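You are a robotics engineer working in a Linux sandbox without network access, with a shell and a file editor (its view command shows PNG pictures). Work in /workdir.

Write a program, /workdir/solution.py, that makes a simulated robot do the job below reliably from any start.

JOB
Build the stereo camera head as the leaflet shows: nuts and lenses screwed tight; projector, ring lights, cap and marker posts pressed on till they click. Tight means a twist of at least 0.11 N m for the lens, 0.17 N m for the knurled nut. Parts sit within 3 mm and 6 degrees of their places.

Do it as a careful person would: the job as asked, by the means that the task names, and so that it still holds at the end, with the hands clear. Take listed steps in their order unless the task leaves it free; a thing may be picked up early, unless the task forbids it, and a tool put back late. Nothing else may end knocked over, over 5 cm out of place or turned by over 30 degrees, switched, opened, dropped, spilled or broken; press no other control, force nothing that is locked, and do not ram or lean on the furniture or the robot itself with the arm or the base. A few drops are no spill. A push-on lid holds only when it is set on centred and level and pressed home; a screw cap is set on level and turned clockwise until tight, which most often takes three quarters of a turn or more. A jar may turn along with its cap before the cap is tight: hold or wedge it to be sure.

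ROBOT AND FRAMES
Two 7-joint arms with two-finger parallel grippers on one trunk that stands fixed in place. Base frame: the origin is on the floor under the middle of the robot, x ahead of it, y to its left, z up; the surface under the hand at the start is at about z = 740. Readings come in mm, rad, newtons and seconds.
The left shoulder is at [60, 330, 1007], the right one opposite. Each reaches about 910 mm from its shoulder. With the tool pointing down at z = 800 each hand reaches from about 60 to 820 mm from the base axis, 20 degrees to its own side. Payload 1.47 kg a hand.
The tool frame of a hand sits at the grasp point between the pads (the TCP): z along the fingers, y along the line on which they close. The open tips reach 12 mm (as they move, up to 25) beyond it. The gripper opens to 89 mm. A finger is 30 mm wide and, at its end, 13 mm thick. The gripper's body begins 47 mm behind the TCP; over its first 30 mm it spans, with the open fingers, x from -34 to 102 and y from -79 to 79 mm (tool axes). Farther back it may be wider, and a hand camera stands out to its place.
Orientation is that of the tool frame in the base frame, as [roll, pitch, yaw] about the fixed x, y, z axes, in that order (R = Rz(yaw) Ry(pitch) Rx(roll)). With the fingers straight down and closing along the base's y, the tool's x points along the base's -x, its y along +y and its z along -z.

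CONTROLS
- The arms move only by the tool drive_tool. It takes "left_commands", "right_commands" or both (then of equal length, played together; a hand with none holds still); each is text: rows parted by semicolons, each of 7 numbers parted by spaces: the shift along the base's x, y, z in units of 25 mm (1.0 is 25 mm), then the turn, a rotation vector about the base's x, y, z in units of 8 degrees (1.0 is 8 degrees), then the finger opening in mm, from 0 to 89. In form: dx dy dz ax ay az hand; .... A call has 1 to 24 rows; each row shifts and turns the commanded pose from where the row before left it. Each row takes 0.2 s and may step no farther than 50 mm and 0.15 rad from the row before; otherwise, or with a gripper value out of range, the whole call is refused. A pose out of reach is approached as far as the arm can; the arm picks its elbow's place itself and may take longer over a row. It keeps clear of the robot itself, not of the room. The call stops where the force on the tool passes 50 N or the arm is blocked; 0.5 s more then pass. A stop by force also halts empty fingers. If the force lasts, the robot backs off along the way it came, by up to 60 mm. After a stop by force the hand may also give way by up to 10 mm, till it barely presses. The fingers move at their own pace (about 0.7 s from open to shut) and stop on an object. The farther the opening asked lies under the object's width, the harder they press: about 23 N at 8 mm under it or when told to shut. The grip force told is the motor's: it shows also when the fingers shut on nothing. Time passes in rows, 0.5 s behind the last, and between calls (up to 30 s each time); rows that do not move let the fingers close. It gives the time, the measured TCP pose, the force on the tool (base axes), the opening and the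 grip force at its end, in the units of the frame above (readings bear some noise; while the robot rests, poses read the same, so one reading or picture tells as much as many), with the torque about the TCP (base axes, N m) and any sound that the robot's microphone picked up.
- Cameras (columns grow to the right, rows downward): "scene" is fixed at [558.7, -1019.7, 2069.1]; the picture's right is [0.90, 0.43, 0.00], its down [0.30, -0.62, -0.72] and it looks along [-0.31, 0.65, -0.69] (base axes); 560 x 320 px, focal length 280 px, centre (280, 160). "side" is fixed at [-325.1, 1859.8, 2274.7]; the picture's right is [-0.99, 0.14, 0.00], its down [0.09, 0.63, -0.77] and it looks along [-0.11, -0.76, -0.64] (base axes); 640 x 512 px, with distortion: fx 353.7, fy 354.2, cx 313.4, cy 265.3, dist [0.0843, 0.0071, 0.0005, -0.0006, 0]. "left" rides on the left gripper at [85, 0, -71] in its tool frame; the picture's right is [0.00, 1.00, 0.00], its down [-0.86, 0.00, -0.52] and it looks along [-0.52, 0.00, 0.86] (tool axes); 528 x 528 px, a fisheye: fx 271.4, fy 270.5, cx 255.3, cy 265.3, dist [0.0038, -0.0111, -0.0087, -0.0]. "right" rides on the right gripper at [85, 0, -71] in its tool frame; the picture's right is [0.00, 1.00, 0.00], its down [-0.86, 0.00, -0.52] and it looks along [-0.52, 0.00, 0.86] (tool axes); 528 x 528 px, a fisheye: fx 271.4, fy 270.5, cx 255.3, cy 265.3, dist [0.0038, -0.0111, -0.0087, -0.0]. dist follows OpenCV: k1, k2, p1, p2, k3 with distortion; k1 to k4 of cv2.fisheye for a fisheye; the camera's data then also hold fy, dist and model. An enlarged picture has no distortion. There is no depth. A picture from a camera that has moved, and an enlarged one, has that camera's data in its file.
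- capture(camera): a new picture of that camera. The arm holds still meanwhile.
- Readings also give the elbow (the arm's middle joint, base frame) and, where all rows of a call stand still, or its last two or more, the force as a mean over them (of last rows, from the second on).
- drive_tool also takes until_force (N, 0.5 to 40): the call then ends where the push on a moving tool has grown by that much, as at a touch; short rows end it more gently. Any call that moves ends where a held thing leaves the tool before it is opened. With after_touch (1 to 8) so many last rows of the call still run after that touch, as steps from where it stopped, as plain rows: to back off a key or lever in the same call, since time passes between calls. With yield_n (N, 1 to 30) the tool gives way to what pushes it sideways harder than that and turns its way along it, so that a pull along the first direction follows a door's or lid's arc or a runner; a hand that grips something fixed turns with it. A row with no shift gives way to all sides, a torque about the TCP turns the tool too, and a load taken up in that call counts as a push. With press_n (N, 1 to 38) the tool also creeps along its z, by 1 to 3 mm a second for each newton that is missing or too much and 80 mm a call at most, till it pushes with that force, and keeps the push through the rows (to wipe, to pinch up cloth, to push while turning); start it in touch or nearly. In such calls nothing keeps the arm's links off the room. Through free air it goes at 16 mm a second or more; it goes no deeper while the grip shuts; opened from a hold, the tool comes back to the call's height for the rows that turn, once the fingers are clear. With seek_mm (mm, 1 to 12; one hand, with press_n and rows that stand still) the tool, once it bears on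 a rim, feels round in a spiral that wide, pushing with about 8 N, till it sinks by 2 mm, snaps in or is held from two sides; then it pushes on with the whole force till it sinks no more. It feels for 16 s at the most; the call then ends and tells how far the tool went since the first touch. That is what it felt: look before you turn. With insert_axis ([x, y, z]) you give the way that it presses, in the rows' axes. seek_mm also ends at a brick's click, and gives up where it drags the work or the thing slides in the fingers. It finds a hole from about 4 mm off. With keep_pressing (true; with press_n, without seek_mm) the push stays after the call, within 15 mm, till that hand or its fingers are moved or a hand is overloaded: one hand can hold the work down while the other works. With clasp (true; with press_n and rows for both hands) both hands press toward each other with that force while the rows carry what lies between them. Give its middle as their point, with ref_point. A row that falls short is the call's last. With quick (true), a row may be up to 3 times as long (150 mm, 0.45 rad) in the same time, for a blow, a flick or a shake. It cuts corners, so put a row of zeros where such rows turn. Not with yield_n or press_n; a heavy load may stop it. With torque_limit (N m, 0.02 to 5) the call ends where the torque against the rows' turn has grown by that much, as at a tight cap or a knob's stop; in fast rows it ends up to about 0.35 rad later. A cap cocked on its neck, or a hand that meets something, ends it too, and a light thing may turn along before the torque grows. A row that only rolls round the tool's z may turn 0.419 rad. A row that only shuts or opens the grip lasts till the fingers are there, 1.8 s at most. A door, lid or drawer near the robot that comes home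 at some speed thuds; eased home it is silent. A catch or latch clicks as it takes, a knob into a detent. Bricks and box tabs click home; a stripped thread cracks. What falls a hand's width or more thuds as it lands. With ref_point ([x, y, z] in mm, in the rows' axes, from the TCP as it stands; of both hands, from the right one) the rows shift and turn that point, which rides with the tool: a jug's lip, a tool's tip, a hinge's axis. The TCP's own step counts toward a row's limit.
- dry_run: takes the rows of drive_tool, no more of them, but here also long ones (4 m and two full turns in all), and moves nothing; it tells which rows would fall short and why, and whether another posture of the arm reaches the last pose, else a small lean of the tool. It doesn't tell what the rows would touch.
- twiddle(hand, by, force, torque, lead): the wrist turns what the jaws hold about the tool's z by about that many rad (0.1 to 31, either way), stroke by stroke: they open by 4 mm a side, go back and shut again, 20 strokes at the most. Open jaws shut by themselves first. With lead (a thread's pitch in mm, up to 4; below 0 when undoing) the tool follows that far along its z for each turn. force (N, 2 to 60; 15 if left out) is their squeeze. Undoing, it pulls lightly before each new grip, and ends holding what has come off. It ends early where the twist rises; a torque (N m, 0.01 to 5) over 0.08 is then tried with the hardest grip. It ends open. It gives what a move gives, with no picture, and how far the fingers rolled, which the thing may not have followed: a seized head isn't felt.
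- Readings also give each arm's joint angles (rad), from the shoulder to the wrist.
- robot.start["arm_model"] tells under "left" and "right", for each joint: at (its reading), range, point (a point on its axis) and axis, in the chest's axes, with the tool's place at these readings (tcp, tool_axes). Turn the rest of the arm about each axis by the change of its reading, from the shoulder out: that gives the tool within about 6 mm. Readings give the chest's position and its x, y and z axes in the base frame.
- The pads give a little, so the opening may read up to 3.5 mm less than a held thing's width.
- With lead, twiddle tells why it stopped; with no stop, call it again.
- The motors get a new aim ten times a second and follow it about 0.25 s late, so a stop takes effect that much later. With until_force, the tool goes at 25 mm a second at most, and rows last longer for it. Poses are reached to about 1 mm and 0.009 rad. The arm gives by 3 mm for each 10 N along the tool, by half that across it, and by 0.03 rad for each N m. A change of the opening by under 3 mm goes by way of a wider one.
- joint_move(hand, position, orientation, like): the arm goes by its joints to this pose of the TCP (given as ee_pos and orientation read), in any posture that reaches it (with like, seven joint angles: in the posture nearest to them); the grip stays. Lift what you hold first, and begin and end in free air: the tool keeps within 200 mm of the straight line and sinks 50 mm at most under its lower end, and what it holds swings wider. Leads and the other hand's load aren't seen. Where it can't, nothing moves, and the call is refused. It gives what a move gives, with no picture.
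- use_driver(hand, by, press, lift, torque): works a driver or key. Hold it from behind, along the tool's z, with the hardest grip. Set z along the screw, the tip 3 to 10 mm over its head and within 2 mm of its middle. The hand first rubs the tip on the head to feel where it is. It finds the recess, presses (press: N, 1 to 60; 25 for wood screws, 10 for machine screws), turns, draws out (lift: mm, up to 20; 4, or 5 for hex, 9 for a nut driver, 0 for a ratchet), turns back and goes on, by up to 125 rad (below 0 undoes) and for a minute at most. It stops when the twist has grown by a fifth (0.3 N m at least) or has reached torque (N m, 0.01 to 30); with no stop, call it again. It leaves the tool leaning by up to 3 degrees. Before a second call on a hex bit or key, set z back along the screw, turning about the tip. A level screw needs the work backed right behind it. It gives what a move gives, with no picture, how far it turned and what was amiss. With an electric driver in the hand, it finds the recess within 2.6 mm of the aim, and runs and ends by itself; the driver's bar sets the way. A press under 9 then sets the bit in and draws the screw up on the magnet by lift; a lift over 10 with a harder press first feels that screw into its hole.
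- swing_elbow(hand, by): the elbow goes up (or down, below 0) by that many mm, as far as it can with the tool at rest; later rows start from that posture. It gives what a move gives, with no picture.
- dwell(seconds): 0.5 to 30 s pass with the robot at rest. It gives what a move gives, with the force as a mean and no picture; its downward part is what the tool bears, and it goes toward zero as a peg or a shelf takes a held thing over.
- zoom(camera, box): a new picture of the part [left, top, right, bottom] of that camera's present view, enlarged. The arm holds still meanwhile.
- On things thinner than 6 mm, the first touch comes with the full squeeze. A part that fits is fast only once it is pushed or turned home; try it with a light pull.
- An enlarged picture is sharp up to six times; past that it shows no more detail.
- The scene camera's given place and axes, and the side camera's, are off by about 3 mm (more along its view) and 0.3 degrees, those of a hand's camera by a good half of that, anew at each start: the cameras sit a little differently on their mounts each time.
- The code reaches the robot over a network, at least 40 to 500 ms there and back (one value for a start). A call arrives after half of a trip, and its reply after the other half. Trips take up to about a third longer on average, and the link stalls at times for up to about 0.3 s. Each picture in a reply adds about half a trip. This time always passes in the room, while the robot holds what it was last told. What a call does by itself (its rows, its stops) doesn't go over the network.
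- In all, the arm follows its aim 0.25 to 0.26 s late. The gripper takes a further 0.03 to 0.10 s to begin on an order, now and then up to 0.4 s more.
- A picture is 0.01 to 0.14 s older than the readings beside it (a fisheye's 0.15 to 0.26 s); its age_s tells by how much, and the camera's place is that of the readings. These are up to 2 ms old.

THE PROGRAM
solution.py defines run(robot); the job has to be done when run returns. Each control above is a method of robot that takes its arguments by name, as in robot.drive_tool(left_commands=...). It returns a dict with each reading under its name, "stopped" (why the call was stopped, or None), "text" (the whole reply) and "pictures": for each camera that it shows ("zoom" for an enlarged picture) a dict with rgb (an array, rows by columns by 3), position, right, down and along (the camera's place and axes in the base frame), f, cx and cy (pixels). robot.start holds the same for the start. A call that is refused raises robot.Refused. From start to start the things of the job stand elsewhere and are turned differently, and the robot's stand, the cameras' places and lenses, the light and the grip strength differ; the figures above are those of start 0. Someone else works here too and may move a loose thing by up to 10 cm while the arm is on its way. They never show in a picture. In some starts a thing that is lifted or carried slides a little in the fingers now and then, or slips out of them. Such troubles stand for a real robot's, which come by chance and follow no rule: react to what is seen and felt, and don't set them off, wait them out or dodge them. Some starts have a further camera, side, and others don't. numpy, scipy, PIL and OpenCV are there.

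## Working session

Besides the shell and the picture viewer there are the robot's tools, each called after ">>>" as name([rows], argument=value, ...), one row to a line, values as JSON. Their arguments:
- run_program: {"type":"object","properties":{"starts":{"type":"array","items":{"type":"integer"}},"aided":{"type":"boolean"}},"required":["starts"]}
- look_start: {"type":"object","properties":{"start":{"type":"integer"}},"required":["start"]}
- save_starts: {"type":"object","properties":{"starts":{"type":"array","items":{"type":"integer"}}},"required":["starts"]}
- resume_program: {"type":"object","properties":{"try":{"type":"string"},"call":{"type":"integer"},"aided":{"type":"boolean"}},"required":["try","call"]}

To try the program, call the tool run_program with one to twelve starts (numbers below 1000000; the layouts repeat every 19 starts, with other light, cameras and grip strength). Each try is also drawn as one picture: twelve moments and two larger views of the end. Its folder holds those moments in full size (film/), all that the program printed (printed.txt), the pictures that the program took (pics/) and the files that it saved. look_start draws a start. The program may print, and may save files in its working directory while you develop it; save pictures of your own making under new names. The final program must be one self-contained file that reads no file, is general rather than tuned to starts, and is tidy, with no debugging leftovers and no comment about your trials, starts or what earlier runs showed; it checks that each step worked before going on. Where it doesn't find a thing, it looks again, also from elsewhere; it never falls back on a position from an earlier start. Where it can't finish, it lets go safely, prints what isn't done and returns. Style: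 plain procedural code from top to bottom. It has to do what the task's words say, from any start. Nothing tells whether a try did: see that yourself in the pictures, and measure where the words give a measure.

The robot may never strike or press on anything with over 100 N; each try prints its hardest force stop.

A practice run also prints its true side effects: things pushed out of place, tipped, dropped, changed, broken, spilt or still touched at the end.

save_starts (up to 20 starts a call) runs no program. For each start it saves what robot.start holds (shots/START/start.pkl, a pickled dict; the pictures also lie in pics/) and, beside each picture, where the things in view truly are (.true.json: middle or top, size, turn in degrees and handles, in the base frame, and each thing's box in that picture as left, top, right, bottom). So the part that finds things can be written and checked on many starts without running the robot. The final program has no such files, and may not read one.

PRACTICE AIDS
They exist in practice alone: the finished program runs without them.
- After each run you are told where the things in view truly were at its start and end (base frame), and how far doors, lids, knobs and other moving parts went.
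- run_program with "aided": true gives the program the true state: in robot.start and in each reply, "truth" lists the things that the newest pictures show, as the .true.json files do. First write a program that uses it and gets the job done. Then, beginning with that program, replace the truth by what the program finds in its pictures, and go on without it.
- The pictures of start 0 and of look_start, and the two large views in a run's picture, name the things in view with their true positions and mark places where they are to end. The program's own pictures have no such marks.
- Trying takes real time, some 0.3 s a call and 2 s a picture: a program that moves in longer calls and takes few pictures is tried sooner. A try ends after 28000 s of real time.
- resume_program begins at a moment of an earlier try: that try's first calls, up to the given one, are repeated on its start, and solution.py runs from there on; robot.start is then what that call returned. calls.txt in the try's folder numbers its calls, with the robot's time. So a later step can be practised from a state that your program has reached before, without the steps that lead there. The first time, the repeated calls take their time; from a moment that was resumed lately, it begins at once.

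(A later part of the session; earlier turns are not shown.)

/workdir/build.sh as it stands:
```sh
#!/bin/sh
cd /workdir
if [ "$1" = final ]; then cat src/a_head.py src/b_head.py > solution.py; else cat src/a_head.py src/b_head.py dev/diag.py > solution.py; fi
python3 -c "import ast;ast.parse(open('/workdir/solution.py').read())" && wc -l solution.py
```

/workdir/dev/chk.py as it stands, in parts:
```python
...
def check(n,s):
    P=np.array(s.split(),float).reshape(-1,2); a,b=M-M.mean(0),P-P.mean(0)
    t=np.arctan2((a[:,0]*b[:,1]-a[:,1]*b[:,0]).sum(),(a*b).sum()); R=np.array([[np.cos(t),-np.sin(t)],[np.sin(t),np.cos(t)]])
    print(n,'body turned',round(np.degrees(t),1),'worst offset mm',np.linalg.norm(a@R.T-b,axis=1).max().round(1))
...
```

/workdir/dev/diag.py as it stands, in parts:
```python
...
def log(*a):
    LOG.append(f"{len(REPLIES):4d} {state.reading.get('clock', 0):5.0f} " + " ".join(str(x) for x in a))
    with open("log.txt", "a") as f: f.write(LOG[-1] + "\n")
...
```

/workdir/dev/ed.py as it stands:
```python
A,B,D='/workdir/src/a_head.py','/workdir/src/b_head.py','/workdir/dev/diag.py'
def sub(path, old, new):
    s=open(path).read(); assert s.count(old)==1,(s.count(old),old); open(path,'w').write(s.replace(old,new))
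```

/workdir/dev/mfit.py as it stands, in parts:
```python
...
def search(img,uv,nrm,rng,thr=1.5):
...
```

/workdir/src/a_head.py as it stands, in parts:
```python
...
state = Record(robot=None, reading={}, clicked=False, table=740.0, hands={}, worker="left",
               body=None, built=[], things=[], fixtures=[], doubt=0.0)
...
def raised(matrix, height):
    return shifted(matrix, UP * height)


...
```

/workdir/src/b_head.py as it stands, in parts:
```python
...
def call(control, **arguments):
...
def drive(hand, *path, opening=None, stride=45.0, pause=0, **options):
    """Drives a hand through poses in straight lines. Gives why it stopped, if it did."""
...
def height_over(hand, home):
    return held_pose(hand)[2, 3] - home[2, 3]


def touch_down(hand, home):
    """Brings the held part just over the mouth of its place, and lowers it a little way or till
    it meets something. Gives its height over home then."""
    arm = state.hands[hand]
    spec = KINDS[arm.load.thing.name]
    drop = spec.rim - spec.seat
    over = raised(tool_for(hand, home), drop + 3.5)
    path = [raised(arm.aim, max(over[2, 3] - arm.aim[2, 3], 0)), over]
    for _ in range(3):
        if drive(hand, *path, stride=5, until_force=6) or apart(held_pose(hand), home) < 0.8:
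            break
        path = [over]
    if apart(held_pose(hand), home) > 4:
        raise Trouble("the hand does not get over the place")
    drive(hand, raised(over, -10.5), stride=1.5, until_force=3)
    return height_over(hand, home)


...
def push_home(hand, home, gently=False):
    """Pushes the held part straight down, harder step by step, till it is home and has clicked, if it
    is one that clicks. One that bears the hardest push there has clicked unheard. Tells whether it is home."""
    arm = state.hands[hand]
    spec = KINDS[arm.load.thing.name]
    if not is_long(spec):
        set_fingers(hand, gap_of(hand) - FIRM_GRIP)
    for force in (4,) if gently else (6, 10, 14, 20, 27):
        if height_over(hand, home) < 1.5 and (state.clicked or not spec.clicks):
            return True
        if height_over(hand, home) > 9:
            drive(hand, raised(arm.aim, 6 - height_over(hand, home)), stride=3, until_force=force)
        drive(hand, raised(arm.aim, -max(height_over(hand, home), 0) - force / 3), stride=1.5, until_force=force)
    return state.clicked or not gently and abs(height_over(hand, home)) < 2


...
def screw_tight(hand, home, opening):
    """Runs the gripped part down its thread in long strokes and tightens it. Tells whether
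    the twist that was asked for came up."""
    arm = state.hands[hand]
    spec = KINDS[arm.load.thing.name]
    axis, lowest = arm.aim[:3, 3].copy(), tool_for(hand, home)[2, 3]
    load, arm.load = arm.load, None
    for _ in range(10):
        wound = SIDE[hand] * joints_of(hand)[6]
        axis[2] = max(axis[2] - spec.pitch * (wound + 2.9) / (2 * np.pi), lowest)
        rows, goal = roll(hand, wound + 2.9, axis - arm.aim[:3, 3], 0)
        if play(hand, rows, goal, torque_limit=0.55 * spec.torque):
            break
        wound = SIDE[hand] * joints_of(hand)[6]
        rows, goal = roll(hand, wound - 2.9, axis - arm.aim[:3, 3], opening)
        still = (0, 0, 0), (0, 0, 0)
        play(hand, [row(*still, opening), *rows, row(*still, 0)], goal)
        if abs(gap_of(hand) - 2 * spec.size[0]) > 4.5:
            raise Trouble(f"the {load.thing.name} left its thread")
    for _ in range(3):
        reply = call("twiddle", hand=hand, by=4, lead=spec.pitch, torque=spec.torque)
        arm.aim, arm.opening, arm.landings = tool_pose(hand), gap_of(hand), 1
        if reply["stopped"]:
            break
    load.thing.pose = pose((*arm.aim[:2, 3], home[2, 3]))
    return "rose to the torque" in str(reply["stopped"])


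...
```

```bash
cd /workdir; cat > /tmp/e.py <<'EOF'
exec(open('/workdir/dev/ed.py').read())
sub(B, '''    """Runs the gripped part down its thread in long strokes and tightens it. Tells whether
    the twist that was asked for came up."""''', '''    """Runs the gripped part down its thread in long strokes and tightens it. Where the fingers slide
    round it, a little less is asked, still well over what counts as tight. Tells whether that twist came up."""''')
sub(B, '''    for _ in range(3):
        reply = call("twiddle", hand=hand, by=4, lead=spec.pitch, torque=spec.torque)
''', '''    for share in (1, 0.9, 0.82):
        reply = call("twiddle", hand=hand, by=4, lead=spec.pitch, torque=share * spec.torque)
''')
EOF
python3 /tmp/e.py; n=$(grep -n "entered False" runs/038_start401/log.txt | head -1 | cut -d: -f1); sed -n "$((n-14)),$((n+16))p" runs/038_start401/log.txt | grep -v "until_force': 6\|drive {" | cut -c1-160; echo; n=$(grep -n "pushed False" runs/038_start422/log.txt | head -1 | cut -d: -f1); sed -n "$((n-24)),$((n+14))p" runs/038_start422/log.txt | cut -c1-200; grep -h "twidd" runs/03[5-8]_*/log.txt | grep -v "rose to" | wc -l;  grep -h "twidd" runs/0[23]*/log.txt | wc -l; grep -c "twidd.*{'fingers" runs/0[23]*/log.txt | grep -v ":0"
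```

```text
 133   263   body 0.87 moved [0.2 0.5 0. ] 0.75 true-est [ 0.7 -0.3  0. ] yaw -89.0 tilt 0
 133   263   seat 0.66 shift [0.  0.1]
 135   267      rel [ 3.7 -1.5  7.2] 0.3 stop {'until_force': 3}
 139   272      rel [ 0.6 -0.2  7. ] 0.3 stop {'until_force': 3}
 142   275      rel [-0.4  0.1  7. ] 0.1 stop {'until_force': 3}
 142   275   entered False
 146   277   load 0.77 slid [ 0.5 -0.2  0.2] [-0.3 -0.7 -0. ] true-est [ 0.6 -0.1 -1.5] yaw -176.0 tilt 1
 146   277   body 0.81 moved [-0.5  0.   0. ] 0.43 true-est [ 0.2 -0.3  0. ] yaw -89.0 tilt 0
 146   277   seat 0.66 shift [-0.3 -0. ]
 148   280      rel [ 4.9 -1.8  8.7] 0.6 stop {'until_force': 3}
 150   283      rel [ 0.6 -0.1  7.6] 0.2 stop {'until_force': 3}
 150   283   entered True
 153   285   body 0.8 moved [-0.1  0.1  0. ] 0.48 true-est [-0.2 -0.4  0. ] yaw -89.0 tilt 0
 153   285   inspect 0.76 height 6.9 off [-0.1  0. ] true-est [-0.1 -0.2 -1.4] yaw -177.0 tilt 0
 153   285 plan ('right', 0, (0.0, 0.0, 0.0, 1.0), 'tilt', 0, 0, 'at', array([ 501.1, -227.8,  793.9]), 'yaw', -120, '->', -105, 41, 41)
 155   287   thing 0.73 moved [-0.8 -0.1  0. ] true-est [ 0.7 -0.  -1.4] yaw -177.0 tilt 0
 157   289   thing 0.77 moved [0.3 0.5 0. ] true-est [ 0.4 -0.6 -1.4] yaw -177.0 tilt 0

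 333   698      rel [ 0.4 -0.9  0.9] 0.2  {}
 334   699      rel [ 0.6 -0.8  0.5] 0.2  {'until_force': 6}
 335   700     drive {'until_force': 10} {'heard': 'snap'} [443.3, 82.6, 814.5] F [-3.2, -5.4, 12.0] gap 28.8
 335   700      rel [ 0.4 -1.2 -0.7] 0.2  {'until_force': 10}
 335   700   pushed True
 338   703   body 0.73 moved [-1.   0.7  0. ] -0.73 true-est [0.7 0.6 0. ] yaw -91.0 tilt 0
 338   703   inspect 0.84 height -0.3 off [0.3 0.1] true-est [0.4 0.5 0.5] yaw -81.0 tilt 0
 338   703 == ring light (0, -64)
 338   703 plan ('right', 3, (0.0, 0.0, 0.0, 1.0), 'tilt', 0, 0, 'at', array([381.6, -89. , 740. ]), 'yaw', -90, '->', -91, 70, 70)
 342   710   thing 0.69 moved [-0. -0.  0.] true-est [ 0.4  1.  -0. ] yaw -90.0 tilt 0
 344   713   thing 0.87 moved [-0.3  0.2  0. ] true-est [ 0.7  0.8 -0. ] yaw -90.0 tilt 0
 352   721   load 0.84 slid [-0.4  0.   0.2] [-0.3 -0.4 -0. ] true-est [ 0.3  0.5 -0.7] yaw -91.0 tilt 1
 352   721   body 0.8 moved [0.2 0.  0. ] -0.74 true-est [0.5 0.6 0. ] yaw -91.0 tilt 0
 352   721   seat 0.67 shift [0.5 0.1]
 353   723      rel [ 0.1  0.4 40.6] 0.3  {'until_force': 6}
 354   725      rel [ 1.5  1.2 30. ] 0.3  {'until_force': 3}
 354   725   entered True
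 355   726      rel [ 1.4  0.9 31.3] 0.3  {}
 356   729      rel [0.6 1.  5.1] 0.2  {'until_force': 6}
 357   730      rel [ 0.3  1.8 -0.3] 0.2  {'until_force': 6}
 358   732      rel [ 0.3  1.9 -0.3] 0.3  {'until_force': 10}
 359   733      rel [ 0.5  2.1 -0.6] 0.3  {'until_force': 14}
 360   735      rel [ 0.6  2.9 -3.4] 0.6  {'until_force': 20}
 361   737      rel [ 0.7  2.9 -3.9] 0.2  {'until_force': 27}
 361   737   pushed False
 364   740   body 0.67 moved [-1.1 -2.9  0. ] -0.88 true-est [0.9 0.6 0. ] yaw -91.0 tilt 0
 364   740   inspect 0.83 height -1.5 off [0.1 0. ] true-est [1.8 1.6 0.9] yaw -91.0 tilt 0
 364   740 plan ('left', 60, (0.0, 0.0, 0.0, 0.65), 'tilt', 0, 0, 'at', array([440.2,  21.4, 785.1]), 'yaw', 89, '->', 89, 70, 70)
 369   757   thing 0.6 moved [2.2 2.  0. ] true-est [-0.3 -0.4  0.9] yaw -91.0 tilt 0
 371   759   thing 0.49 moved [0.  0.7 0. ] true-est [-0.4 -1.1  0.9] yaw -91.0 tilt 0
 374   764     drive {} {'heard': 'snap'} [441.8, 23.5, 812.2] F [-3.2, -0.5, 1.1] gap 54.0
 376   766      rel [ 1.5  2.8 -1.9] 0.7  {}
 376   766   pushed True
 379   769   body 0.77 moved [ 1.4 -0.5  0. ] -0.46 true-est [-0.4  1.2  0. ] yaw -91.0 tilt 0
 379   769   inspect 0.83 height -1.1 off [-0.2  0. ] true-est [-0.8  1.1  0.6] yaw -94.0 tilt 0
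 379   769 == ring light (0, 64)
 379   769 plan ('left', 0, (0.0, 0.0, 0.0, 1.0), 'tilt', 0, 0, 'at', array([673.1, 180.2, 740. ]), 'yaw', 120, '->', 105, 70, 70)
 383   776   thing 0.9 moved [-0.5  0.7  0. ] true-est [0.4 1.  0. ] yaw -96.0 tilt 0
 385   778   thing 0.77 moved [-0.1  1.5  0. ] true-est [ 0.5 -0.4  0. ] yaw -96.0 tilt 0
12
324
runs/037_start402/log.txt:2
runs/038_start402/log.txt:9
runs/038_start424/log.txt:1
```

```bash
cd /workdir; cat > dev/t66.py <<'EOF'
import glob,re
from collections import Counter
C=Counter()
for f in sorted(glob.glob('/workdir/runs/0[23]*/log.txt')):
    if int(f.split('/')[-2][:3])<24: continue
    part=None; snap=False; buf=[]
    for l in open(f):
        m=re.search(r'== (\w+)',l)
        if m: part=m.group(1); snap=False; buf=[]
        if part not in('projector','cap','ring','marker'): continue
        if 'snap' in l: snap=True
        buf.append(l)
        if ' pushed ' in l:
            C[part,'True' in l,snap]+=1
            if not snap or 'False' in l: print(f.split('/')[-2],part,snap,l.strip()); print(''.join('      '+b[:170].rstrip()+'\n' for b in buf[-4:-1]),end='')
print(C)
EOF
python3 dev/t66.py | tail -70; sed -n 147,216p src/b_head.py
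```

```text
032_start304 marker False 435   790   pushed False
       433   787      rel [ 5.2  3.  -3.5] 0.7  {'until_force': 14}
       434   788      rel [ 5.6  3.4 -5.8] 0.7  {'until_force': 20}
       435   790      rel [ 7.7  5.9 -6.2] 1.1  {'until_force': 27}
032_start309 ring True 491   971   pushed False
       490   968      rel [ 0.9 -0.5  8.9] 0.5 stop {'until_force': 20}
       491   971     drive {'until_force': 27} {'stopped': 'the force on the tool changed by as much as was asked'} [494.2, 26.9, 821.7] F [-1.1, 1.9, 1.8] gap 53.4
       491   971      rel [ 0.4 -0.3  8.4] 0.1 stop {'until_force': 27}
032_start309 ring True 513  1008   pushed False
       512  1004      rel [ 2.8 -0.6  9.3] 0.9  {'until_force': 27}
       513  1008     drive {'until_force': 27} {'stopped': 'the force on the tool changed by as much as was asked'} [493.3, 31.9, 822.9] F [-3.5, 2.7, 3.6] gap 52.9
       513  1008      rel [ 2.5 -1.2  8.8] 1.1 stop {'until_force': 27}
032_start309 ring True 534  1040   pushed False
       533  1038      rel [ 2.5 -2.3  7.2] 0.7 stop {'until_force': 20}
       534  1040     drive {'until_force': 27} {'stopped': 'the force on the tool changed by as much as was asked'} [494.2, 29.5, 823.6] F [-1.2, 1.1, 0.9] gap 52.4
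       534  1040      rel [ 2.8 -2.7  7.1] 1.0 stop {'until_force': 27}
032_start309 ring True 565  1089   pushed False
       564  1085      rel [ 1.3 -4.4 19.1] 1.1  {'until_force': 27}
       565  1089     drive {'until_force': 27} {'stopped': 'the force on the tool changed by as much as was asked'} [494.5, 21.9, 821.5] F [-5.1, 2.8, 4.9] gap 53.5
       565  1089      rel [ 0.8 -4.8 10. ] 0.4 stop {'until_force': 27}
032_start309 ring True 715  1434   pushed False
       714  1431      rel [2.1 1.6 9.5] 0.8  {'until_force': 27}
       715  1434     drive {'until_force': 27} {'stopped': 'the force on the tool changed by as much as was asked'} [496.0, 29.0, 822.5] F [-1.5, -1.8, 3.1] gap 53.6
       715  1434      rel [2.3 1.5 9.9] 0.6 stop {'until_force': 27}
032_start309 ring True 738  1470   pushed False
       737  1468      rel [-0.6  1.   8.5] 0.5 stop {'until_force': 20}
       738  1470     drive {'until_force': 27} {'stopped': 'the force on the tool changed by as much as was asked'} [494.0, 35.1, 821.5] F [-3.5, 0.0, 1.4] gap 52.7
       738  1470      rel [-0.5  0.4  7.2] 0.4 stop {'until_force': 27}
032_start309 ring True 762  1507   pushed False
       761  1504      rel [1.3 2.  9.7] 0.4  {'until_force': 27}
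       762  1507     drive {'until_force': 27} {'stopped': 'the force on the tool changed by as much as was asked'} [494.9, 26.4, 822.2] F [-2.2, -1.9, 1.8] gap 54.1
       762  1507      rel [0.8 1.8 9.4] 0.3 stop {'until_force': 27}
032_start309 ring True 793  1552   pushed False
       792  1549      rel [ 1.4 -1.9  5.6] 0.5 stop {'until_force': 20}
       793  1552     drive {'until_force': 27} {'stopped': 'the force on the tool changed by as much as was asked'} [495.7, 27.3, 822.7] F [-1.8, 1.7, 2.6] gap 54.2
       793  1552      rel [ 1.2 -2.2  5.4] 1.0 stop {'until_force': 27}
032_start309 ring True 814  1584   pushed False
       813  1581      rel [ 1.5 -0.   8.5] 0.4 stop {'until_force': 20}
       814  1584     drive {'until_force': 27} {'stopped': 'the force on the tool changed by as much as was asked'} [492.7, 34.2, 822.3] F [-1.7, 0.8, 2.5] gap 52.0
       814  1584      rel [1.4 0.2 8.1] 0.6 stop {'until_force': 27}
032_start309 ring True 835  1612   pushed False
       833  1606      rel [ 1.1 -0.1 14.4] 0.1  {'until_force': 20}
       834  1610      rel [ 1.4 -1.4 -2.2] 0.3  {'until_force': 20}
       835  1612      rel [ 1.5 -1.4 -2.6] 0.2  {'until_force': 27}
032_start309 ring True 864  1652   pushed False
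       863  1649      rel [ 1.  -0.4 11.1] 0.3  {'until_force': 27}
       864  1652     drive {'until_force': 27} {'stopped': 'the force on the tool changed by as much as was asked'} [494.4, 31.7, 821.2] F [-2.0, 0.0, 2.9] gap 54.1
       864  1652      rel [ 0.8 -0.4 10.8] 0.4 stop {'until_force': 27}
038_start422 ring False 361   737   pushed False
       359   733      rel [ 0.5  2.1 -0.6] 0.3  {'until_force': 14}
       360   735      rel [ 0.6  2.9 -3.4] 0.6  {'until_force': 20}
       361   737      rel [ 0.7  2.9 -3.9] 0.2  {'until_force': 27}
Counter({('marker', True, True): 200, ('ring', True, True): 135, ('projector', True, True): 72, ('cap', True, True): 68, ('ring', False, True): 11, ('marker', False, False): 1, ('ring', False, False): 1})
def call(control, **arguments):
    try:
        reply = getattr(state.robot, control)(**arguments)
    except state.robot.Refused as refusal:
        raise Trouble(f"{control} was refused: {refusal}") from refusal
    state.reading.update(reply)
    state.clicked |= "snap" in str(reply.get("heard"))
    return reply


def tool_pose(hand):
    attitude = Rotation.from_euler("xyz", state.reading[hand + "_orientation"]).as_matrix()
    return pose(state.reading[hand + "_ee_pos"], attitude)


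def gap_of(hand):
    return state.reading[hand + "_finger_gap"]


def joints_of(hand):
    return state.reading[hand + "_joint angles"]


def row(shift, spin, opening):
    return " ".join(f"{value:.4f}" for value in (*np.divide(shift, 25), *np.degrees(spin) / 8, min(opening, 89)))


def play(hand, rows, goal, **options):
    """Plays rows that lead to the goal, and notes where the hand is aimed afterwards: each landing
    is a little off by chance, so the aim is taken from several. Gives why it stopped, if it did."""
    arm = state.hands[hand]
    for first in range(0, len(rows), 24):
        reply = call("drive_tool", **{hand + "_commands": ";".join(rows[first:first + 24])}, **options)
        if reply["stopped"]:
            break
    arm.landings = 1 if reply["stopped"] or "press_n" in options else arm.landings + 1
    trust = 0.0 if "out of reach" in reply["text"] and arm.landings > 1 else max(1 / arm.landings, 0.25)
    arm.aim = twisted(goal, trust * twist_to(goal, tool_pose(hand)))
    if arm.load and (gap_of(hand) < arm.opening + 2 or "left the tool" in str(reply["stopped"])):
        thing = arm.load.thing
        thing.pose, arm.load = held_pose(hand), None
        shake_out(hand, thing)
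        raise Trouble(f"the {thing.name} slipped out of the fingers")
    return reply["stopped"]


def shake_out(hand, thing):
    """Opens the hand low over the things, since a small part that has slipped may be caught between its links."""
    arm, spec = state.hands[hand], KINDS[thing.name]
    call("dwell", seconds=2)
    if not is_long(spec):
        room = room_under(hand_points(89, round(gap_of(hand))), arm.aim, height_map(thing, 8))
        drive(hand, raised(arm.aim, max(2 * spec.size[0], spec.size[2]) + 5 - room), stride=5, until_force=2)
        drive(hand, opening=89, pause=8)


def drive(hand, *path, opening=None, stride=45.0, pause=0, **options):
    """Drives a hand through poses in straight lines. Gives why it stopped, if it did."""
    arm = state.hands[hand]
    arm.opening = arm.opening if opening is None else opening
    rows, last = [], arm.aim
    for goal in path:
        shift, spin = goal[:3, 3] - last[:3, 3], turn_between(last, goal)
        count = int(max(np.linalg.norm(shift) / stride, np.linalg.norm(spin) / 0.14)) + 1
        rows += [row(shift / count, spin / count, arm.opening)] * count
        last = goal
    rows += [row((0, 0, 0), (0, 0, 0), arm.opening)] * pause
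    return play(hand, rows, last, **options)
```

```bash
cd /workdir; cat > /tmp/e.py <<'EOF'
exec(open('/workdir/dev/ed.py').read())
sub(B, '''        drive(hand, raised(arm.aim, -max(height_over(hand, home), 0) - force / 3), stride=1.5, until_force=force)
    return state.clicked or not gently and abs(height_over(hand, home)) < 2
''', '''        beyond = raised(arm.aim, -max(height_over(hand, home), 0) - force / 3)
        borne = bool(drive(hand, beyond, stride=1.5, until_force=force))
    return state.clicked or borne and not gently and abs(height_over(hand, home)) < 2
''')
EOF
python3 /tmp/e.py; ./build.sh final; cp src/a_head.py dev/a_v10.py; cp src/b_head.py dev/b_v10.py; cp solution.py dev/solution_v10_final.py; awk 'length>120' solution.py | wc -l; python3 -m pyflakes solution.py 2>&1 | head; grep -n "truth\|open(\|pickle\|import " solution.py
```

```text
1772 solution.py
0
python3.13: No module named pyflakes
7:from functools import lru_cache
8:from itertools import product
9:from types import SimpleNamespace as Record
11:import cv2
12:import numpy as np
13:from scipy.spatial.transform import Rotation
```

>>> run_program(starts=[503,504,505,506,507,508,509,510,511,512])

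```text
start 503: the program ran to its end; ended at 941 s after 471 calls; force stops 0; side effects: none; picture: runs/039_start503/film.png
truly, at the start (base frame, mm): face plate middle [706.0, 97.0, 744.0], turned -115.0 degrees; camera module middle [719.0, 297.0, 761.0], turned -143.0 degrees; camera module middle [779.0, -238.0, 761.0], turned 85.0 degrees; dot projector middle [409.0, 247.0, 765.0], turned -8.0 degrees; diffuser cap middle [474.0, -215.0, 746.0], turned -85.0 degrees; lens middle [544.0, 283.0, 759.0], turned 31.0 degrees; ring light middle [380.0, 172.0, 747.0], turned -173.0 degrees; knurled nut middle [631.0, 298.0, 748.0], turned 82.0 degrees; lens middle [513.0, -147.0, 759.0], turned 114.0 degrees; ring light middle [462.0, -354.0, 747.0], turned -97.0 degrees; knurled nut middle [418.0, -247.0, 748.0], turned -163.0 degrees; marker post middle [410.0, 100.0, 789.0], turned 90.0 degrees; marker post middle [410.0, 40.0, 789.0], turned 90.0 degrees; marker post middle [410.0, -20.0, 789.0], turned 90.0 degrees; stereo head body middle [545.0, 40.0, 767.0], turned -90.0 degrees; red plug middle [395.0, -468.0, 747.0], turned 0.0 degrees
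truly, at the end (base frame, mm): face plate middle [544.0, 41.0, 782.0], turned -90.0 degrees; camera module middle [544.0, -23.0, 769.0], turned -179.0 degrees; camera module middle [545.0, 104.0, 769.0], turned -179.0 degrees; dot projector middle [544.0, 41.0, 773.0], turned -91.0 degrees; diffuser cap middle [544.0, 41.0, 795.0], turned -56.0 degrees; lens middle [545.0, 104.0, 805.0], turned 17.0 degrees; ring light middle [545.0, 105.0, 794.0], turned -143.0 degrees; knurled nut middle [553.0, 161.0, 795.0], turned 48.0 degrees; lens middle [544.0, -23.0, 805.0], turned 130.0 degrees; ring light middle [544.0, -23.0, 794.0], turned -52.0 degrees; knurled nut middle [552.0, -79.0, 795.0], turned -159.0 degrees; marker post middle [495.0, 141.0, 789.0], turned 105.0 degrees; marker post middle [494.0, -69.0, 789.0], turned 75.0 degrees; marker post middle [594.0, 10.0, 789.0], turned 90.0 degrees; red plug middle [395.0, -468.0, 747.0], turned 0.0 degrees; white plug middle [484.0, -515.0, 746.0], turned 0.0 degrees
Trying again: the camera module is not where it was.
The stereo camera head is built.

start 504: the program ran to its end; ended at 891 s after 459 calls; force stops 0; side effects: none; picture: runs/039_start504/film.png
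truly, at the start (base frame, mm): face plate middle [558.0, 62.0, 744.0], turned -89.0 degrees; camera module middle [329.0, 292.0, 761.0], turned 175.0 degrees; camera module middle [389.0, -203.0, 761.0], turned 130.0 degrees; dot projector middle [321.0, -138.0, 765.0], turned 93.0 degrees; diffuser cap middle [323.0, -200.0, 746.0], turned 175.0 degrees; lens middle [340.0, 178.0, 759.0], turned 140.0 degrees; ring light middle [458.0, 264.0, 747.0], turned -142.0 degrees; knurled nut middle [272.0, 123.0, 748.0], turned -128.0 degrees; lens middle [361.0, -415.0, 759.0], turned 174.0 degrees; ring light middle [509.0, -218.0, 747.0], turned 10.0 degrees; knurled nut middle [392.0, -292.0, 748.0], turned 4.0 degrees; marker post middle [310.0, 50.0, 789.0], turned 90.0 degrees; marker post middle [310.0, -10.0, 789.0], turned 90.0 degrees; marker post middle [310.0, -70.0, 789.0], turned 90.0 degrees; leaflet middle [802.0, -61.0, 873.0], turned -96.0 degrees; stereo head body middle [445.0, -10.0, 767.0], turned -90.0 degrees
truly, at the end (base frame, mm): face plate middle [445.0, -11.0, 782.0], turned -90.0 degrees; camera module middle [445.0, 53.0, 769.0], turned -180.0 degrees; camera module middle [444.0, -74.0, 769.0], turned -179.0 degrees; dot projector middle [445.0, -10.0, 773.0], turned 90.0 degrees; diffuser cap middle [445.0, -10.0, 795.0], turned 175.0 degrees; lens middle [445.0, 53.0, 805.0], turned 125.0 degrees; ring light middle [445.0, 53.0, 794.0], turned -171.0 degrees; knurled nut middle [453.0, 110.0, 795.0], turned -136.0 degrees; lens middle [444.0, -74.0, 805.0], turned -125.0 degrees; ring light middle [444.0, -75.0, 794.0], turned 41.0 degrees; knurled nut middle [452.0, -130.0, 795.0], turned -5.0 degrees; marker post middle [395.0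, 90.0, 789.0], turned 105.0 degrees; marker post middle [394.0, -120.0, 789.0], turned 59.0 degrees; marker post middle [495.0, -40.0, 789.0], turned 90.0 degrees; yellow plug middle [472.0, -508.0, 746.0], turned 0.0 degrees; red plug middle [295.0, -518.0, 747.0], turned 0.0 degrees
Trying again: the face plate is not where it was.
The stereo camera head is built.

start 505: the program ran to its end; ended at 1562 s after 654 calls; force stops 0; side effects: none; picture: runs/039_start505/film.png
truly, at the start (base frame, mm): face plate middle [669.0, 27.0, 744.0], turned -87.0 degrees; camera module middle [680.0, 366.0, 761.0], turned 46.0 degrees; camera module middle [344.0, -295.0, 761.0], turned -12.0 degrees; dot projector middle [378.0, 177.0, 765.0], turned 28.0 degrees; diffuser cap middle [308.0, -130.0, 746.0], turned -133.0 degrees; lens middle [484.0, 252.0, 759.0], turned -85.0 degrees; ring light middle [624.0, 234.0, 747.0], turned 94.0 degrees; knurled nut middle [522.0, 322.0, 748.0], turned 25.0 degrees; lens middle [485.0, -212.0, 759.0], turned -57.0 degrees; ring light middle [403.0, -152.0, 747.0], turned -91.0 degrees; knurled nut middle [585.0, -226.0, 748.0], turned 49.0 degrees; marker post middle [360.0, 100.0, 789.0], turned 90.0 degrees; marker post middle [360.0, 40.0, 789.0], turned 90.0 degrees; marker post middle [360.0, -20.0, 789.0], turned 90.0 degrees; stereo head body middle [495.0, 40.0, 767.0], turned -90.0 degrees
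truly, at the end (base frame, mm): face plate middle [494.0, 39.0, 782.0], turned -90.0 degrees; camera module middle [494.0, 103.0, 769.0], turned 1.0 degrees; camera module middle [494.0, -25.0, 769.0], turned 1.0 degrees; dot projector middle [494.0, 39.0, 773.0], turned 90.0 degrees; diffuser cap middle [494.0, 39.0, 795.0], turned -118.0 degrees; lens middle [494.0, 103.0, 805.0], turned -100.0 degrees; ring light middle [495.0, 103.0, 794.0], turned 79.0 degrees; knurled nut middle [503.0, 159.0, 795.0], turned -29.0 degrees; lens middle [494.0, -25.0, 805.0], turned -26.0 degrees; ring light middle [494.0, -25.0, 794.0], turned -76.0 degrees; knurled nut middle [502.0, -81.0, 795.0], turned 45.0 degrees; marker post middle [445.0, 139.0, 789.0], turned 104.0 degrees; marker post middle [444.0, -71.0, 789.0], turned 75.0 degrees; marker post middle [544.0, 9.0, 789.0], turned 90.0 degrees; red plug middle [345.0, -468.0, 747.0], turned 0.0 degrees; white plug middle [434.0, -515.0, 746.0], turned 0.0 degrees
Trying again: the projector slipped out of the fingers.
Trying again: the projector slipped out of the fingers.
Trying again: the projector slipped out of the fingers.
The stereo camera head is built.

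start 506: the program ran to its end; ended at 1001 s after 543 calls; force stops 0; side effects: none; picture: runs/039_start506/film.png
truly, at the start (base frame, mm): face plate middle [735.0, -7.0, 744.0], turned 101.0 degrees; camera module middle [592.0, 287.0, 761.0], turned -49.0 degrees; camera module middle [427.0, -248.0, 761.0], turned -87.0 degrees; dot projector middle [407.0, 242.0, 765.0], turned -41.0 degrees; diffuser cap middle [451.0, -150.0, 746.0], turned -74.0 degrees; lens middle [514.0, 322.0, 759.0], turned -93.0 degrees; ring light middle [673.0, 204.0, 747.0], turned -166.0 degrees; knurled nut middle [520.0, 214.0, 748.0], turned -26.0 degrees; lens middle [592.0, -184.0, 759.0], turned 130.0 degrees; ring light middle [690.0, -198.0, 747.0], turned -130.0 degrees; knurled nut middle [564.0, -292.0, 748.0], turned 17.0 degrees; marker post middle [410.0, 100.0, 789.0], turned 90.0 degrees; marker post middle [410.0, 40.0, 789.0], turned 90.0 degrees; marker post middle [410.0, -20.0, 789.0], turned 90.0 degrees; stereo head body middle [545.0, 40.0, 767.0], turned -90.0 degrees
truly, at the end (base frame, mm): face plate middle [542.0, 40.0, 782.0], turned -91.0 degrees; camera module middle [543.0, 104.0, 769.0], turned -90.0 degrees; camera module middle [540.0, -24.0, 769.0], turned -90.0 degrees; dot projector middle [542.0, 40.0, 773.0], turned -92.0 degrees; diffuser cap middle [542.0, 40.0, 795.0], turned -45.0 degrees; lens middle [543.0, 104.0, 805.0], turned -123.0 degrees; ring light middle [543.0, 104.0, 794.0], turned 179.0 degrees; knurled nut middle [553.0, 160.0, 795.0], turned -63.0 degrees; lens middle [540.0, -24.0, 805.0], turned 160.0 degrees; ring light middle [540.0, -24.0, 794.0], turned -101.0 degrees; knurled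 nut middle [547.0, -80.0, 795.0], turned 21.0 degrees; marker post middle [494.0, 141.0, 789.0], turned 104.0 degrees; marker post middle [489.0, -69.0, 789.0], turned 73.0 degrees; marker post middle [591.0, 9.0, 789.0], turned 45.0 degrees; red plug middle [395.0, -468.0, 747.0], turned 0.0 degrees; white plug middle [484.0, -515.0, 746.0], turned 0.0 degrees
Trying again: the marker post slipped out of the fingers.
The stereo camera head is built.

start 507: the program ran to its end; ended at 1001 s after 518 calls; force stops 0; side effects: none; picture: runs/039_start507/film.png
truly, at the start (base frame, mm): face plate middle [679.0, 55.0, 744.0], turned 101.0 degrees; camera module middle [416.0, 315.0, 761.0], turned 40.0 degrees; camera module middle [617.0, -334.0, 761.0], turned 173.0 degrees; dot projector middle [524.0, 234.0, 765.0], turned 95.0 degrees; diffuser cap middle [732.0, -145.0, 746.0], turned 67.0 degrees; lens middle [590.0, 250.0, 759.0], turned 82.0 degrees; ring light middle [589.0, 322.0, 747.0], turned -79.0 degrees; knurled nut middle [467.0, 257.0, 748.0], turned 133.0 degrees; lens middle [573.0, -204.0, 759.0], turned 136.0 degrees; ring light middle [686.0, -222.0, 747.0], turned -61.0 degrees; knurled nut middle [419.0, -190.0, 748.0], turned -14.0 degrees; marker post middle [410.0, 100.0, 789.0], turned 90.0 degrees; marker post middle [410.0, 40.0, 789.0], turned 90.0 degrees; marker post middle [410.0, -20.0, 789.0], turned 90.0 degrees; stereo head body middle [545.0, 40.0, 767.0], turned -90.0 degrees; leaflet middle [848.0, 133.0, 873.0], turned -91.0 degrees
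truly, at the end (base frame, mm): face plate middle [543.0, 43.0, 782.0], turned -90.0 degrees; camera module middle [543.0, 106.0, 769.0], turned 2.0 degrees; camera module middle [543.0, -22.0, 769.0], turned -179.0 degrees; dot projector middle [543.0, 42.0, 773.0], turned 90.0 degrees; diffuser cap middle [543.0, 42.0, 795.0], turned 142.0 degrees; lens middle [543.0, 106.0, 805.0], turned 70.0 degrees; ring light middle [543.0, 107.0, 794.0], turned -109.0 degrees; knurled nut middle [551.0, 162.0, 795.0], turned 82.0 degrees; lens middle [543.0, -22.0, 805.0], turned 152.0 degrees; ring light middle [543.0, -21.0, 794.0], turned -48.0 degrees; knurled nut middle [551.0, -78.0, 795.0], turned -38.0 degrees; marker post middle [493.0, 142.0, 789.0], turned 105.0 degrees; marker post middle [493.0, -68.0, 789.0], turned 75.0 degrees; marker post middle [593.0, 12.0, 789.0], turned 90.0 degrees; red plug middle [395.0, -468.0, 747.0], turned 0.0 degrees; white plug middle [484.0, -515.0, 746.0], turned 0.0 degrees
Trying again: the face plate slipped out of the fingers.
Trying again: the ring light slipped out of the fingers.
The stereo camera head is built.

start 508: the program ran to its end; ended at 809 s after 460 calls; force stops 0; side effects: none; picture: runs/039_start508/film.png
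truly, at the start (base frame, mm): face plate middle [725.0, -26.0, 744.0], turned -87.0 degrees; camera module middle [486.0, 179.0, 761.0], turned 134.0 degrees; camera module middle [453.0, -282.0, 761.0], turned -118.0 degrees; dot projector middle [412.0, 222.0, 765.0], turned 180.0 degrees; diffuser cap middle [387.0, -168.0, 746.0], turned 119.0 degrees; lens middle [756.0, 195.0, 759.0], turned 3.0 degrees; ring light middle [611.0, 202.0, 747.0], turned -33.0 degrees; knurled nut middle [501.0, 342.0, 748.0], turned 11.0 degrees; lens middle [398.0, -362.0, 759.0], turned 82.0 degrees; ring light middle [704.0, -257.0, 747.0], turned 109.0 degrees; knurled nut middle [470.0, -222.0, 748.0], turned -145.0 degrees; marker post middle [410.0, 50.0, 789.0], turned 90.0 degrees; marker post middle [410.0, -10.0, 789.0], turned 90.0 degrees; marker post middle [410.0, -70.0, 789.0], turned 90.0 degrees; stereo head body middle [545.0, -10.0, 767.0], turned -90.0 degrees
truly, at the end (base frame, mm): face plate middle [545.0, -9.0, 782.0], turned -90.0 degrees; camera module middle [544.0, 55.0, 769.0], turned 91.0 degrees; camera module middle [544.0, -73.0, 769.0], turned -89.0 degrees; dot projector middle [544.0, -9.0, 773.0], turned 90.0 degrees; diffuser cap middle [544.0, -9.0, 795.0], turned 134.0 degrees; lens middle [544.0, 55.0, 805.0], turned -55.0 degrees; ring light middle [544.0, 55.0, 794.0], turned -49.0 degrees; knurled nut middle [552.0, 111.0, 795.0], turned -25.0 degrees; lens middle [544.0, -73.0, 805.0], turned 112.0 degrees; ring light middle [545.0, -73.0, 794.0], turned 124.0 degrees; knurled nut middle [552.0, -129.0, 795.0], turned -150.0 degrees; marker post middle [494.0, 91.0, 789.0], turned 105.0 degrees; marker post middle [494.0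, -119.0, 789.0], turned 75.0 degrees; marker post middle [594.0, -39.0, 789.0], turned 75.0 degrees; red plug middle [395.0, -518.0, 747.0], turned 0.0 degrees; white plug middle [484.0, -565.0, 746.0], turned 0.0 degrees
The stereo camera head is built.

start 509: the program ran to its end; ended at 825 s after 440 calls; force stops 0; side effects: none; picture: runs/039_start509/film.png
truly, at the start (base frame, mm): face plate middle [688.0, 76.0, 744.0], turned -96.0 degrees; camera module middle [514.0, 275.0, 761.0], turned -158.0 degrees; camera module middle [618.0, -326.0, 761.0], turned 49.0 degrees; dot projector middle [437.0, -155.0, 765.0], turned 82.0 degrees; diffuser cap middle [569.0, -219.0, 746.0], turned -77.0 degrees; lens middle [419.0, 244.0, 759.0], turned -106.0 degrees; ring light middle [432.0, 352.0, 747.0], turned 10.0 degrees; knurled nut middle [586.0, 291.0, 748.0], turned 168.0 degrees; lens middle [740.0, -252.0, 759.0], turned 15.0 degrees; ring light middle [599.0, -150.0, 747.0], turned 70.0 degrees; knurled nut middle [621.0, -249.0, 748.0], turned -95.0 degrees; marker post middle [410.0, 100.0, 789.0], turned 90.0 degrees; marker post middle [410.0, 40.0, 789.0], turned 90.0 degrees; marker post middle [410.0, -20.0, 789.0], turned 90.0 degrees; stereo head body middle [545.0, 40.0, 767.0], turned -90.0 degrees
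truly, at the end (base frame, mm): face plate middle [544.0, 40.0, 782.0], turned -91.0 degrees; camera module middle [545.0, 104.0, 769.0], turned -179.0 degrees; camera module middle [544.0, -24.0, 769.0], turned 90.0 degrees; dot projector middle [545.0, 40.0, 773.0], turned 89.0 degrees; diffuser cap middle [545.0, 40.0, 795.0], turned -48.0 degrees; lens middle [545.0, 104.0, 805.0], turned -120.0 degrees; ring light middle [545.0, 104.0, 794.0], turned -20.0 degrees; knurled nut middle [554.0, 160.0, 795.0], turned 110.0 degrees; lens middle [544.0, -24.0, 805.0], turned 30.0 degrees; ring light middle [544.0, -24.0, 794.0], turned 84.0 degrees; knurled nut middle [552.0, -80.0, 795.0], turned -97.0 degrees; marker post middle [495.0, 141.0, 789.0], turned 104.0 degrees; marker post middle [494.0, -69.0, 789.0], turned 74.0 degrees; marker post middle [594.0, 10.0, 789.0], turned 89.0 degrees; red plug middle [395.0, -468.0, 747.0], turned 0.0 degrees; white plug middle [484.0, -515.0, 746.0], turned 0.0 degrees
The stereo camera head is built.

start 510: the program ran to its end; ended at 888 s after 471 calls; force stops 0; side effects: none; picture: runs/039_start510/film.png
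truly, at the start (base frame, mm): face plate middle [729.0, -76.0, 744.0], turned -91.0 degrees; camera module middle [471.0, 274.0, 761.0], turned 169.0 degrees; camera module middle [560.0, -204.0, 761.0], turned 131.0 degrees; dot projector middle [682.0, 327.0, 765.0], turned 172.0 degrees; diffuser cap middle [464.0, -336.0, 746.0], turned 104.0 degrees; lens middle [532.0, 207.0, 759.0], turned -92.0 degrees; ring light middle [718.0, 218.0, 747.0], turned -12.0 degrees; knurled nut middle [619.0, 210.0, 748.0], turned -152.0 degrees; lens middle [654.0, -240.0, 759.0], turned -121.0 degrees; ring light middle [665.0, -345.0, 747.0], turned 110.0 degrees; knurled nut middle [565.0, -315.0, 748.0], turned -2.0 degrees; marker post middle [460.0, 50.0, 789.0], turned 90.0 degrees; marker post middle [460.0, -10.0, 789.0], turned 90.0 degrees; marker post middle [460.0, -70.0, 789.0], turned 90.0 degrees; stereo head body middle [595.0, -10.0, 767.0], turned -90.0 degrees; red plug middle [445.0, -518.0, 747.0], turned 0.0 degrees
truly, at the end (base frame, mm): face plate middle [594.0, -9.0, 782.0], turned -90.0 degrees; camera module middle [594.0, 55.0, 769.0], turned -179.0 degrees; camera module middle [594.0, -73.0, 769.0], turned -178.0 degrees; dot projector middle [594.0, -9.0, 773.0], turned 90.0 degrees; diffuser cap middle [594.0, -9.0, 795.0], turned 135.0 degrees; lens middle [594.0, 55.0, 805.0], turned -106.0 degrees; ring light middle [594.0, 55.0, 794.0], turned -58.0 degrees; knurled nut middle [602.0, 111.0, 795.0], turned 172.0 degrees; lens middle [594.0, -73.0, 805.0], turned -104.0 degrees; ring light middle [594.0, -73.0, 794.0], turned 141.0 degrees; knurled nut middle [602.0, -129.0, 795.0], turned 8.0 degrees; marker post middle [544.0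, 91.0, 789.0], turned 105.0 degrees; marker post middle [544.0, -119.0, 789.0], turned 75.0 degrees; marker post middle [644.0, -39.0, 789.0], turned 75.0 degrees; red plug middle [445.0, -518.0, 747.0], turned 0.0 degrees; white plug middle [534.0, -565.0, 746.0], turned 0.0 degrees
Trying again: the ring light is not where it was.
The stereo camera head is built.

start 511: the program ran to its end; ended at 904 s after 497 calls; force stops 0; side effects: none; picture: runs/039_start511/film.png
truly, at the start (base frame, mm): face plate middle [761.0, -13.0, 744.0], turned 89.0 degrees; camera module middle [769.0, 211.0, 761.0], turned 7.0 degrees; camera module middle [651.0, -259.0, 761.0], turned -113.0 degrees; dot projector middle [469.0, 303.0, 765.0], turned -138.0 degrees; diffuser cap middle [478.0, -226.0, 746.0], turned 59.0 degrees; lens middle [661.0, 218.0, 759.0], turned 73.0 degrees; ring light middle [670.0, 351.0, 747.0], turned -48.0 degrees; knurled nut middle [545.0, 379.0, 748.0], turned -98.0 degrees; lens middle [670.0, -184.0, 759.0], turned 122.0 degrees; ring light middle [456.0, -107.0, 747.0], turned -84.0 degrees; knurled nut middle [495.0, -167.0, 748.0], turned 9.0 degrees; marker post middle [460.0, 100.0, 789.0], turned 90.0 degrees; marker post middle [460.0, 40.0, 789.0], turned 90.0 degrees; marker post middle [460.0, -20.0, 789.0], turned 90.0 degrees; stereo head body middle [595.0, 40.0, 767.0], turned -90.0 degrees; red plug middle [445.0, -468.0, 747.0], turned 0.0 degrees
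truly, at the end (base frame, mm): face plate middle [594.0, 38.0, 782.0], turned -89.0 degrees; camera module middle [593.0, 102.0, 769.0], turned -88.0 degrees; camera module middle [595.0, -26.0, 769.0], turned -88.0 degrees; dot projector middle [594.0, 38.0, 773.0], turned -89.0 degrees; diffuser cap middle [594.0, 38.0, 795.0], turned 74.0 degrees; lens middle [593.0, 102.0, 805.0], turned 60.0 degrees; ring light middle [594.0, 102.0, 794.0], turned -78.0 degrees; knurled nut middle [601.0, 158.0, 795.0], turned -152.0 degrees; lens middle [595.0, -26.0, 805.0], turned 140.0 degrees; ring light middle [595.0, -26.0, 794.0], turned -54.0 degrees; knurled nut middle [603.0, -82.0, 795.0], turned -17.0 degrees; marker post middle [543.0, 137.0, 789.0], turned 91.0 degrees; marker post middle [545.0, -73.0, 789.0], turned 76.0 degrees; marker post middle [644.0, 8.0, 789.0], turned 105.0 degrees; red plug middle [445.0, -468.0, 747.0], turned 0.0 degrees; white plug middle [534.0, -515.0, 746.0], turned 0.0 degrees
The stereo camera head is built.

start 512: the program ran to its end; ended at 821 s after 464 calls; force stops 0; side effects: none; picture: runs/039_start512/film.png
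truly, at the start (base frame, mm): face plate middle [637.0, -107.0, 744.0], turned -87.0 degrees; camera module middle [651.0, 153.0, 761.0], turned 161.0 degrees; camera module middle [435.0, -287.0, 761.0], turned 105.0 degrees; dot projector middle [544.0, 74.0, 765.0], turned -50.0 degrees; diffuser cap middle [661.0, -401.0, 746.0], turned -69.0 degrees; lens middle [486.0, 100.0, 759.0], turned 161.0 degrees; ring light middle [489.0, 180.0, 747.0], turned 105.0 degrees; knurled nut middle [402.0, 148.0, 748.0], turned 109.0 degrees; lens middle [526.0, -461.0, 759.0], turned 67.0 degrees; ring light middle [629.0, -300.0, 747.0], turned 93.0 degrees; knurled nut middle [404.0, -122.0, 748.0], turned 52.0 degrees; marker post middle [360.0, -50.0, 789.0], turned 90.0 degrees; marker post middle [360.0, -110.0, 789.0], turned 90.0 degrees; marker post middle [360.0, -170.0, 789.0], turned 90.0 degrees; stereo head body middle [495.0, -110.0, 767.0], turned -90.0 degrees; leaflet middle [802.0, -150.0, 873.0], turned -92.0 degrees
truly, at the end (base frame, mm): face plate middle [490.0, -109.0, 782.0], turned -91.0 degrees; camera module middle [492.0, -46.0, 769.0], turned -180.0 degrees; camera module middle [489.0, -173.0, 769.0], turned 179.0 degrees; dot projector middle [490.0, -109.0, 773.0], turned -91.0 degrees; diffuser cap middle [490.0, -109.0, 795.0], turned -55.0 degrees; lens middle [492.0, -46.0, 805.0], turned 147.0 degrees; ring light middle [491.0, -45.0, 794.0], turned 88.0 degrees; knurled nut middle [501.0, 10.0, 795.0], turned 71.0 degrees; lens middle [489.0, -173.0, 805.0], turned 111.0 degrees; ring light middle [489.0, -173.0, 794.0], turned 107.0 degrees; knurled nut middle [496.0, -230.0, 795.0], turned 80.0 degrees; marker post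 middle [442.0, -9.0, 789.0], turned 89.0 degrees; marker post middle [438.0, -218.0, 789.0], turned 73.0 degrees; marker post middle [540.0, -140.0, 789.0], turned 89.0 degrees; stereo head body middle [490.0, -109.0, 767.0], turned -91.0 degrees; red plug middle [345.0, -618.0, 747.0], turned 0.0 degrees
The stereo camera head is built.
```

```bash
cd /workdir; cat > dev/chk39.py <<'EOF'
from chk import check
for n,s in {
503:"544 41 545 104 544 -23 544 41 544 41 545 104 545 105 553 161 544 -23 544 -23 552 -79 495 141 494 -69 594 10",
504:"445 -11 445 53 444 -74 445 -10 445 -10 445 53 445 53 453 110 444 -74 444 -75 452 -130 395 90 394 -120 495 -40",
505:"494 39 494 103 494 -25 494 39 494 39 494 103 495 103 503 159 494 -25 494 -25 502 -81 445 139 444 -71 544 9",
506:"542 40 543 104 540 -24 542 40 542 40 543 104 543 104 553 160 540 -24 540 -24 547 -80 494 141 489 -69 591 9",
507:"543 43 543 106 543 -22 543 42 543 42 543 106 543 107 551 162 543 -22 543 -21 551 -78 493 142 493 -68 593 12",
508:"545 -9 544 55 544 -73 544 -9 544 -9 544 55 544 55 552 111 544 -73 545 -73 552 -129 494 91 494 -119 594 -39",
509:"544 40 545 104 544 -24 545 40 545 40 545 104 545 104 554 160 544 -24 544 -24 552 -80 495 141 494 -69 594 10",
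510:"594 -9 594 55 594 -73 594 -9 594 -9 594 55 594 55 602 111 594 -73 594 -73 602 -129 544 91 544 -119 644 -39",
511:"594 38 593 102 595 -26 594 38 594 38 593 102 594 102 601 158 595 -26 595 -26 603 -82 543 137 545 -73 644 8",
512:"490 -109 492 -46 489 -173 490 -109 490 -109 492 -46 491 -45 501 10 489 -173 489 -173 496 -230 442 -9 438 -218 540 -140"}.items(): check(n,s)
EOF
cd dev; python3 chk39.py; cd ..; cmp solution.py dev/solution_v10_final.py && echo same; ls runs/039_start505; for r in runs/039_*; do echo $r twiddles $(grep -c twiddle $r/calls.txt); done; grep -n twiddle runs/039_start505/calls.txt | cut -c1-260; grep -n "#" solution.py | cut -c1-130
```

```text
503 body turned -0.3 worst offset mm 0.8
504 body turned -0.3 worst offset mm 0.8
505 body turned -0.2 worst offset mm 0.6
506 body turned -1.4 worst offset mm 0.5
507 body turned 0.0 worst offset mm 0.8
508 body turned 0.0 worst offset mm 0.9
509 body turned -0.4 worst offset mm 0.6
510 body turned 0.0 worst offset mm 0.3
511 body turned 0.6 worst offset mm 0.6
512 body turned -1.1 worst offset mm 0.9
same
calls.txt
film
film.png
pics
printed.txt
solution.py
runs/039_start503 twiddles 4
runs/039_start504 twiddles 4
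runs/039_start505 twiddles 4
runs/039_start506 twiddles 4
runs/039_start507 twiddles 5
runs/039_start508 twiddles 4
runs/039_start509 twiddles 4
runs/039_start510 twiddles 4
runs/039_start511 twiddles 4
runs/039_start512 twiddles 4
380:380 1066.3 s twiddle
428:428 1180.2 s twiddle
469:469 1265.0 s twiddle
511:511 1349.5 s twiddle
19:# The heights over the table at which a fallen part is looked for.
22:# Room for the hand, from ample to tight: gap to other things, gap to the gripped part, cost.
24:# The joint angles, in rad, of a parked arm with its elbow up.
26:# How far the fingers are told to close past a part's width: to carry it, and to push it home.
30:# What is known of the robot and of the table.
39:# ------------------------------------------------------------------ poses
86:# ------------------------------------------------------------------ shapes
87:# A shape holds edges (point, direction), solids that hide what is behind them
88:# (boxes, upright rods, balls), and spots of known colour.
194:# The camera of the next workplace, with its lens, which faces away from the robot, and the hub beside it.
219:# The leaflet's steps: each part with its place on the body.
284:# ------------------------------------------------------------------ reading pictures
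556:# ------------------------------------------------------------------ free room
698:# ------------------------------------------------------------------ moving and looking
892:# ------------------------------------------------------------------ finding the things
1226:# ------------------------------------------------------------------ choosing a grip
1398:# ------------------------------------------------------------------ handling parts
1518:# ------------------------------------------------------------------ building
```

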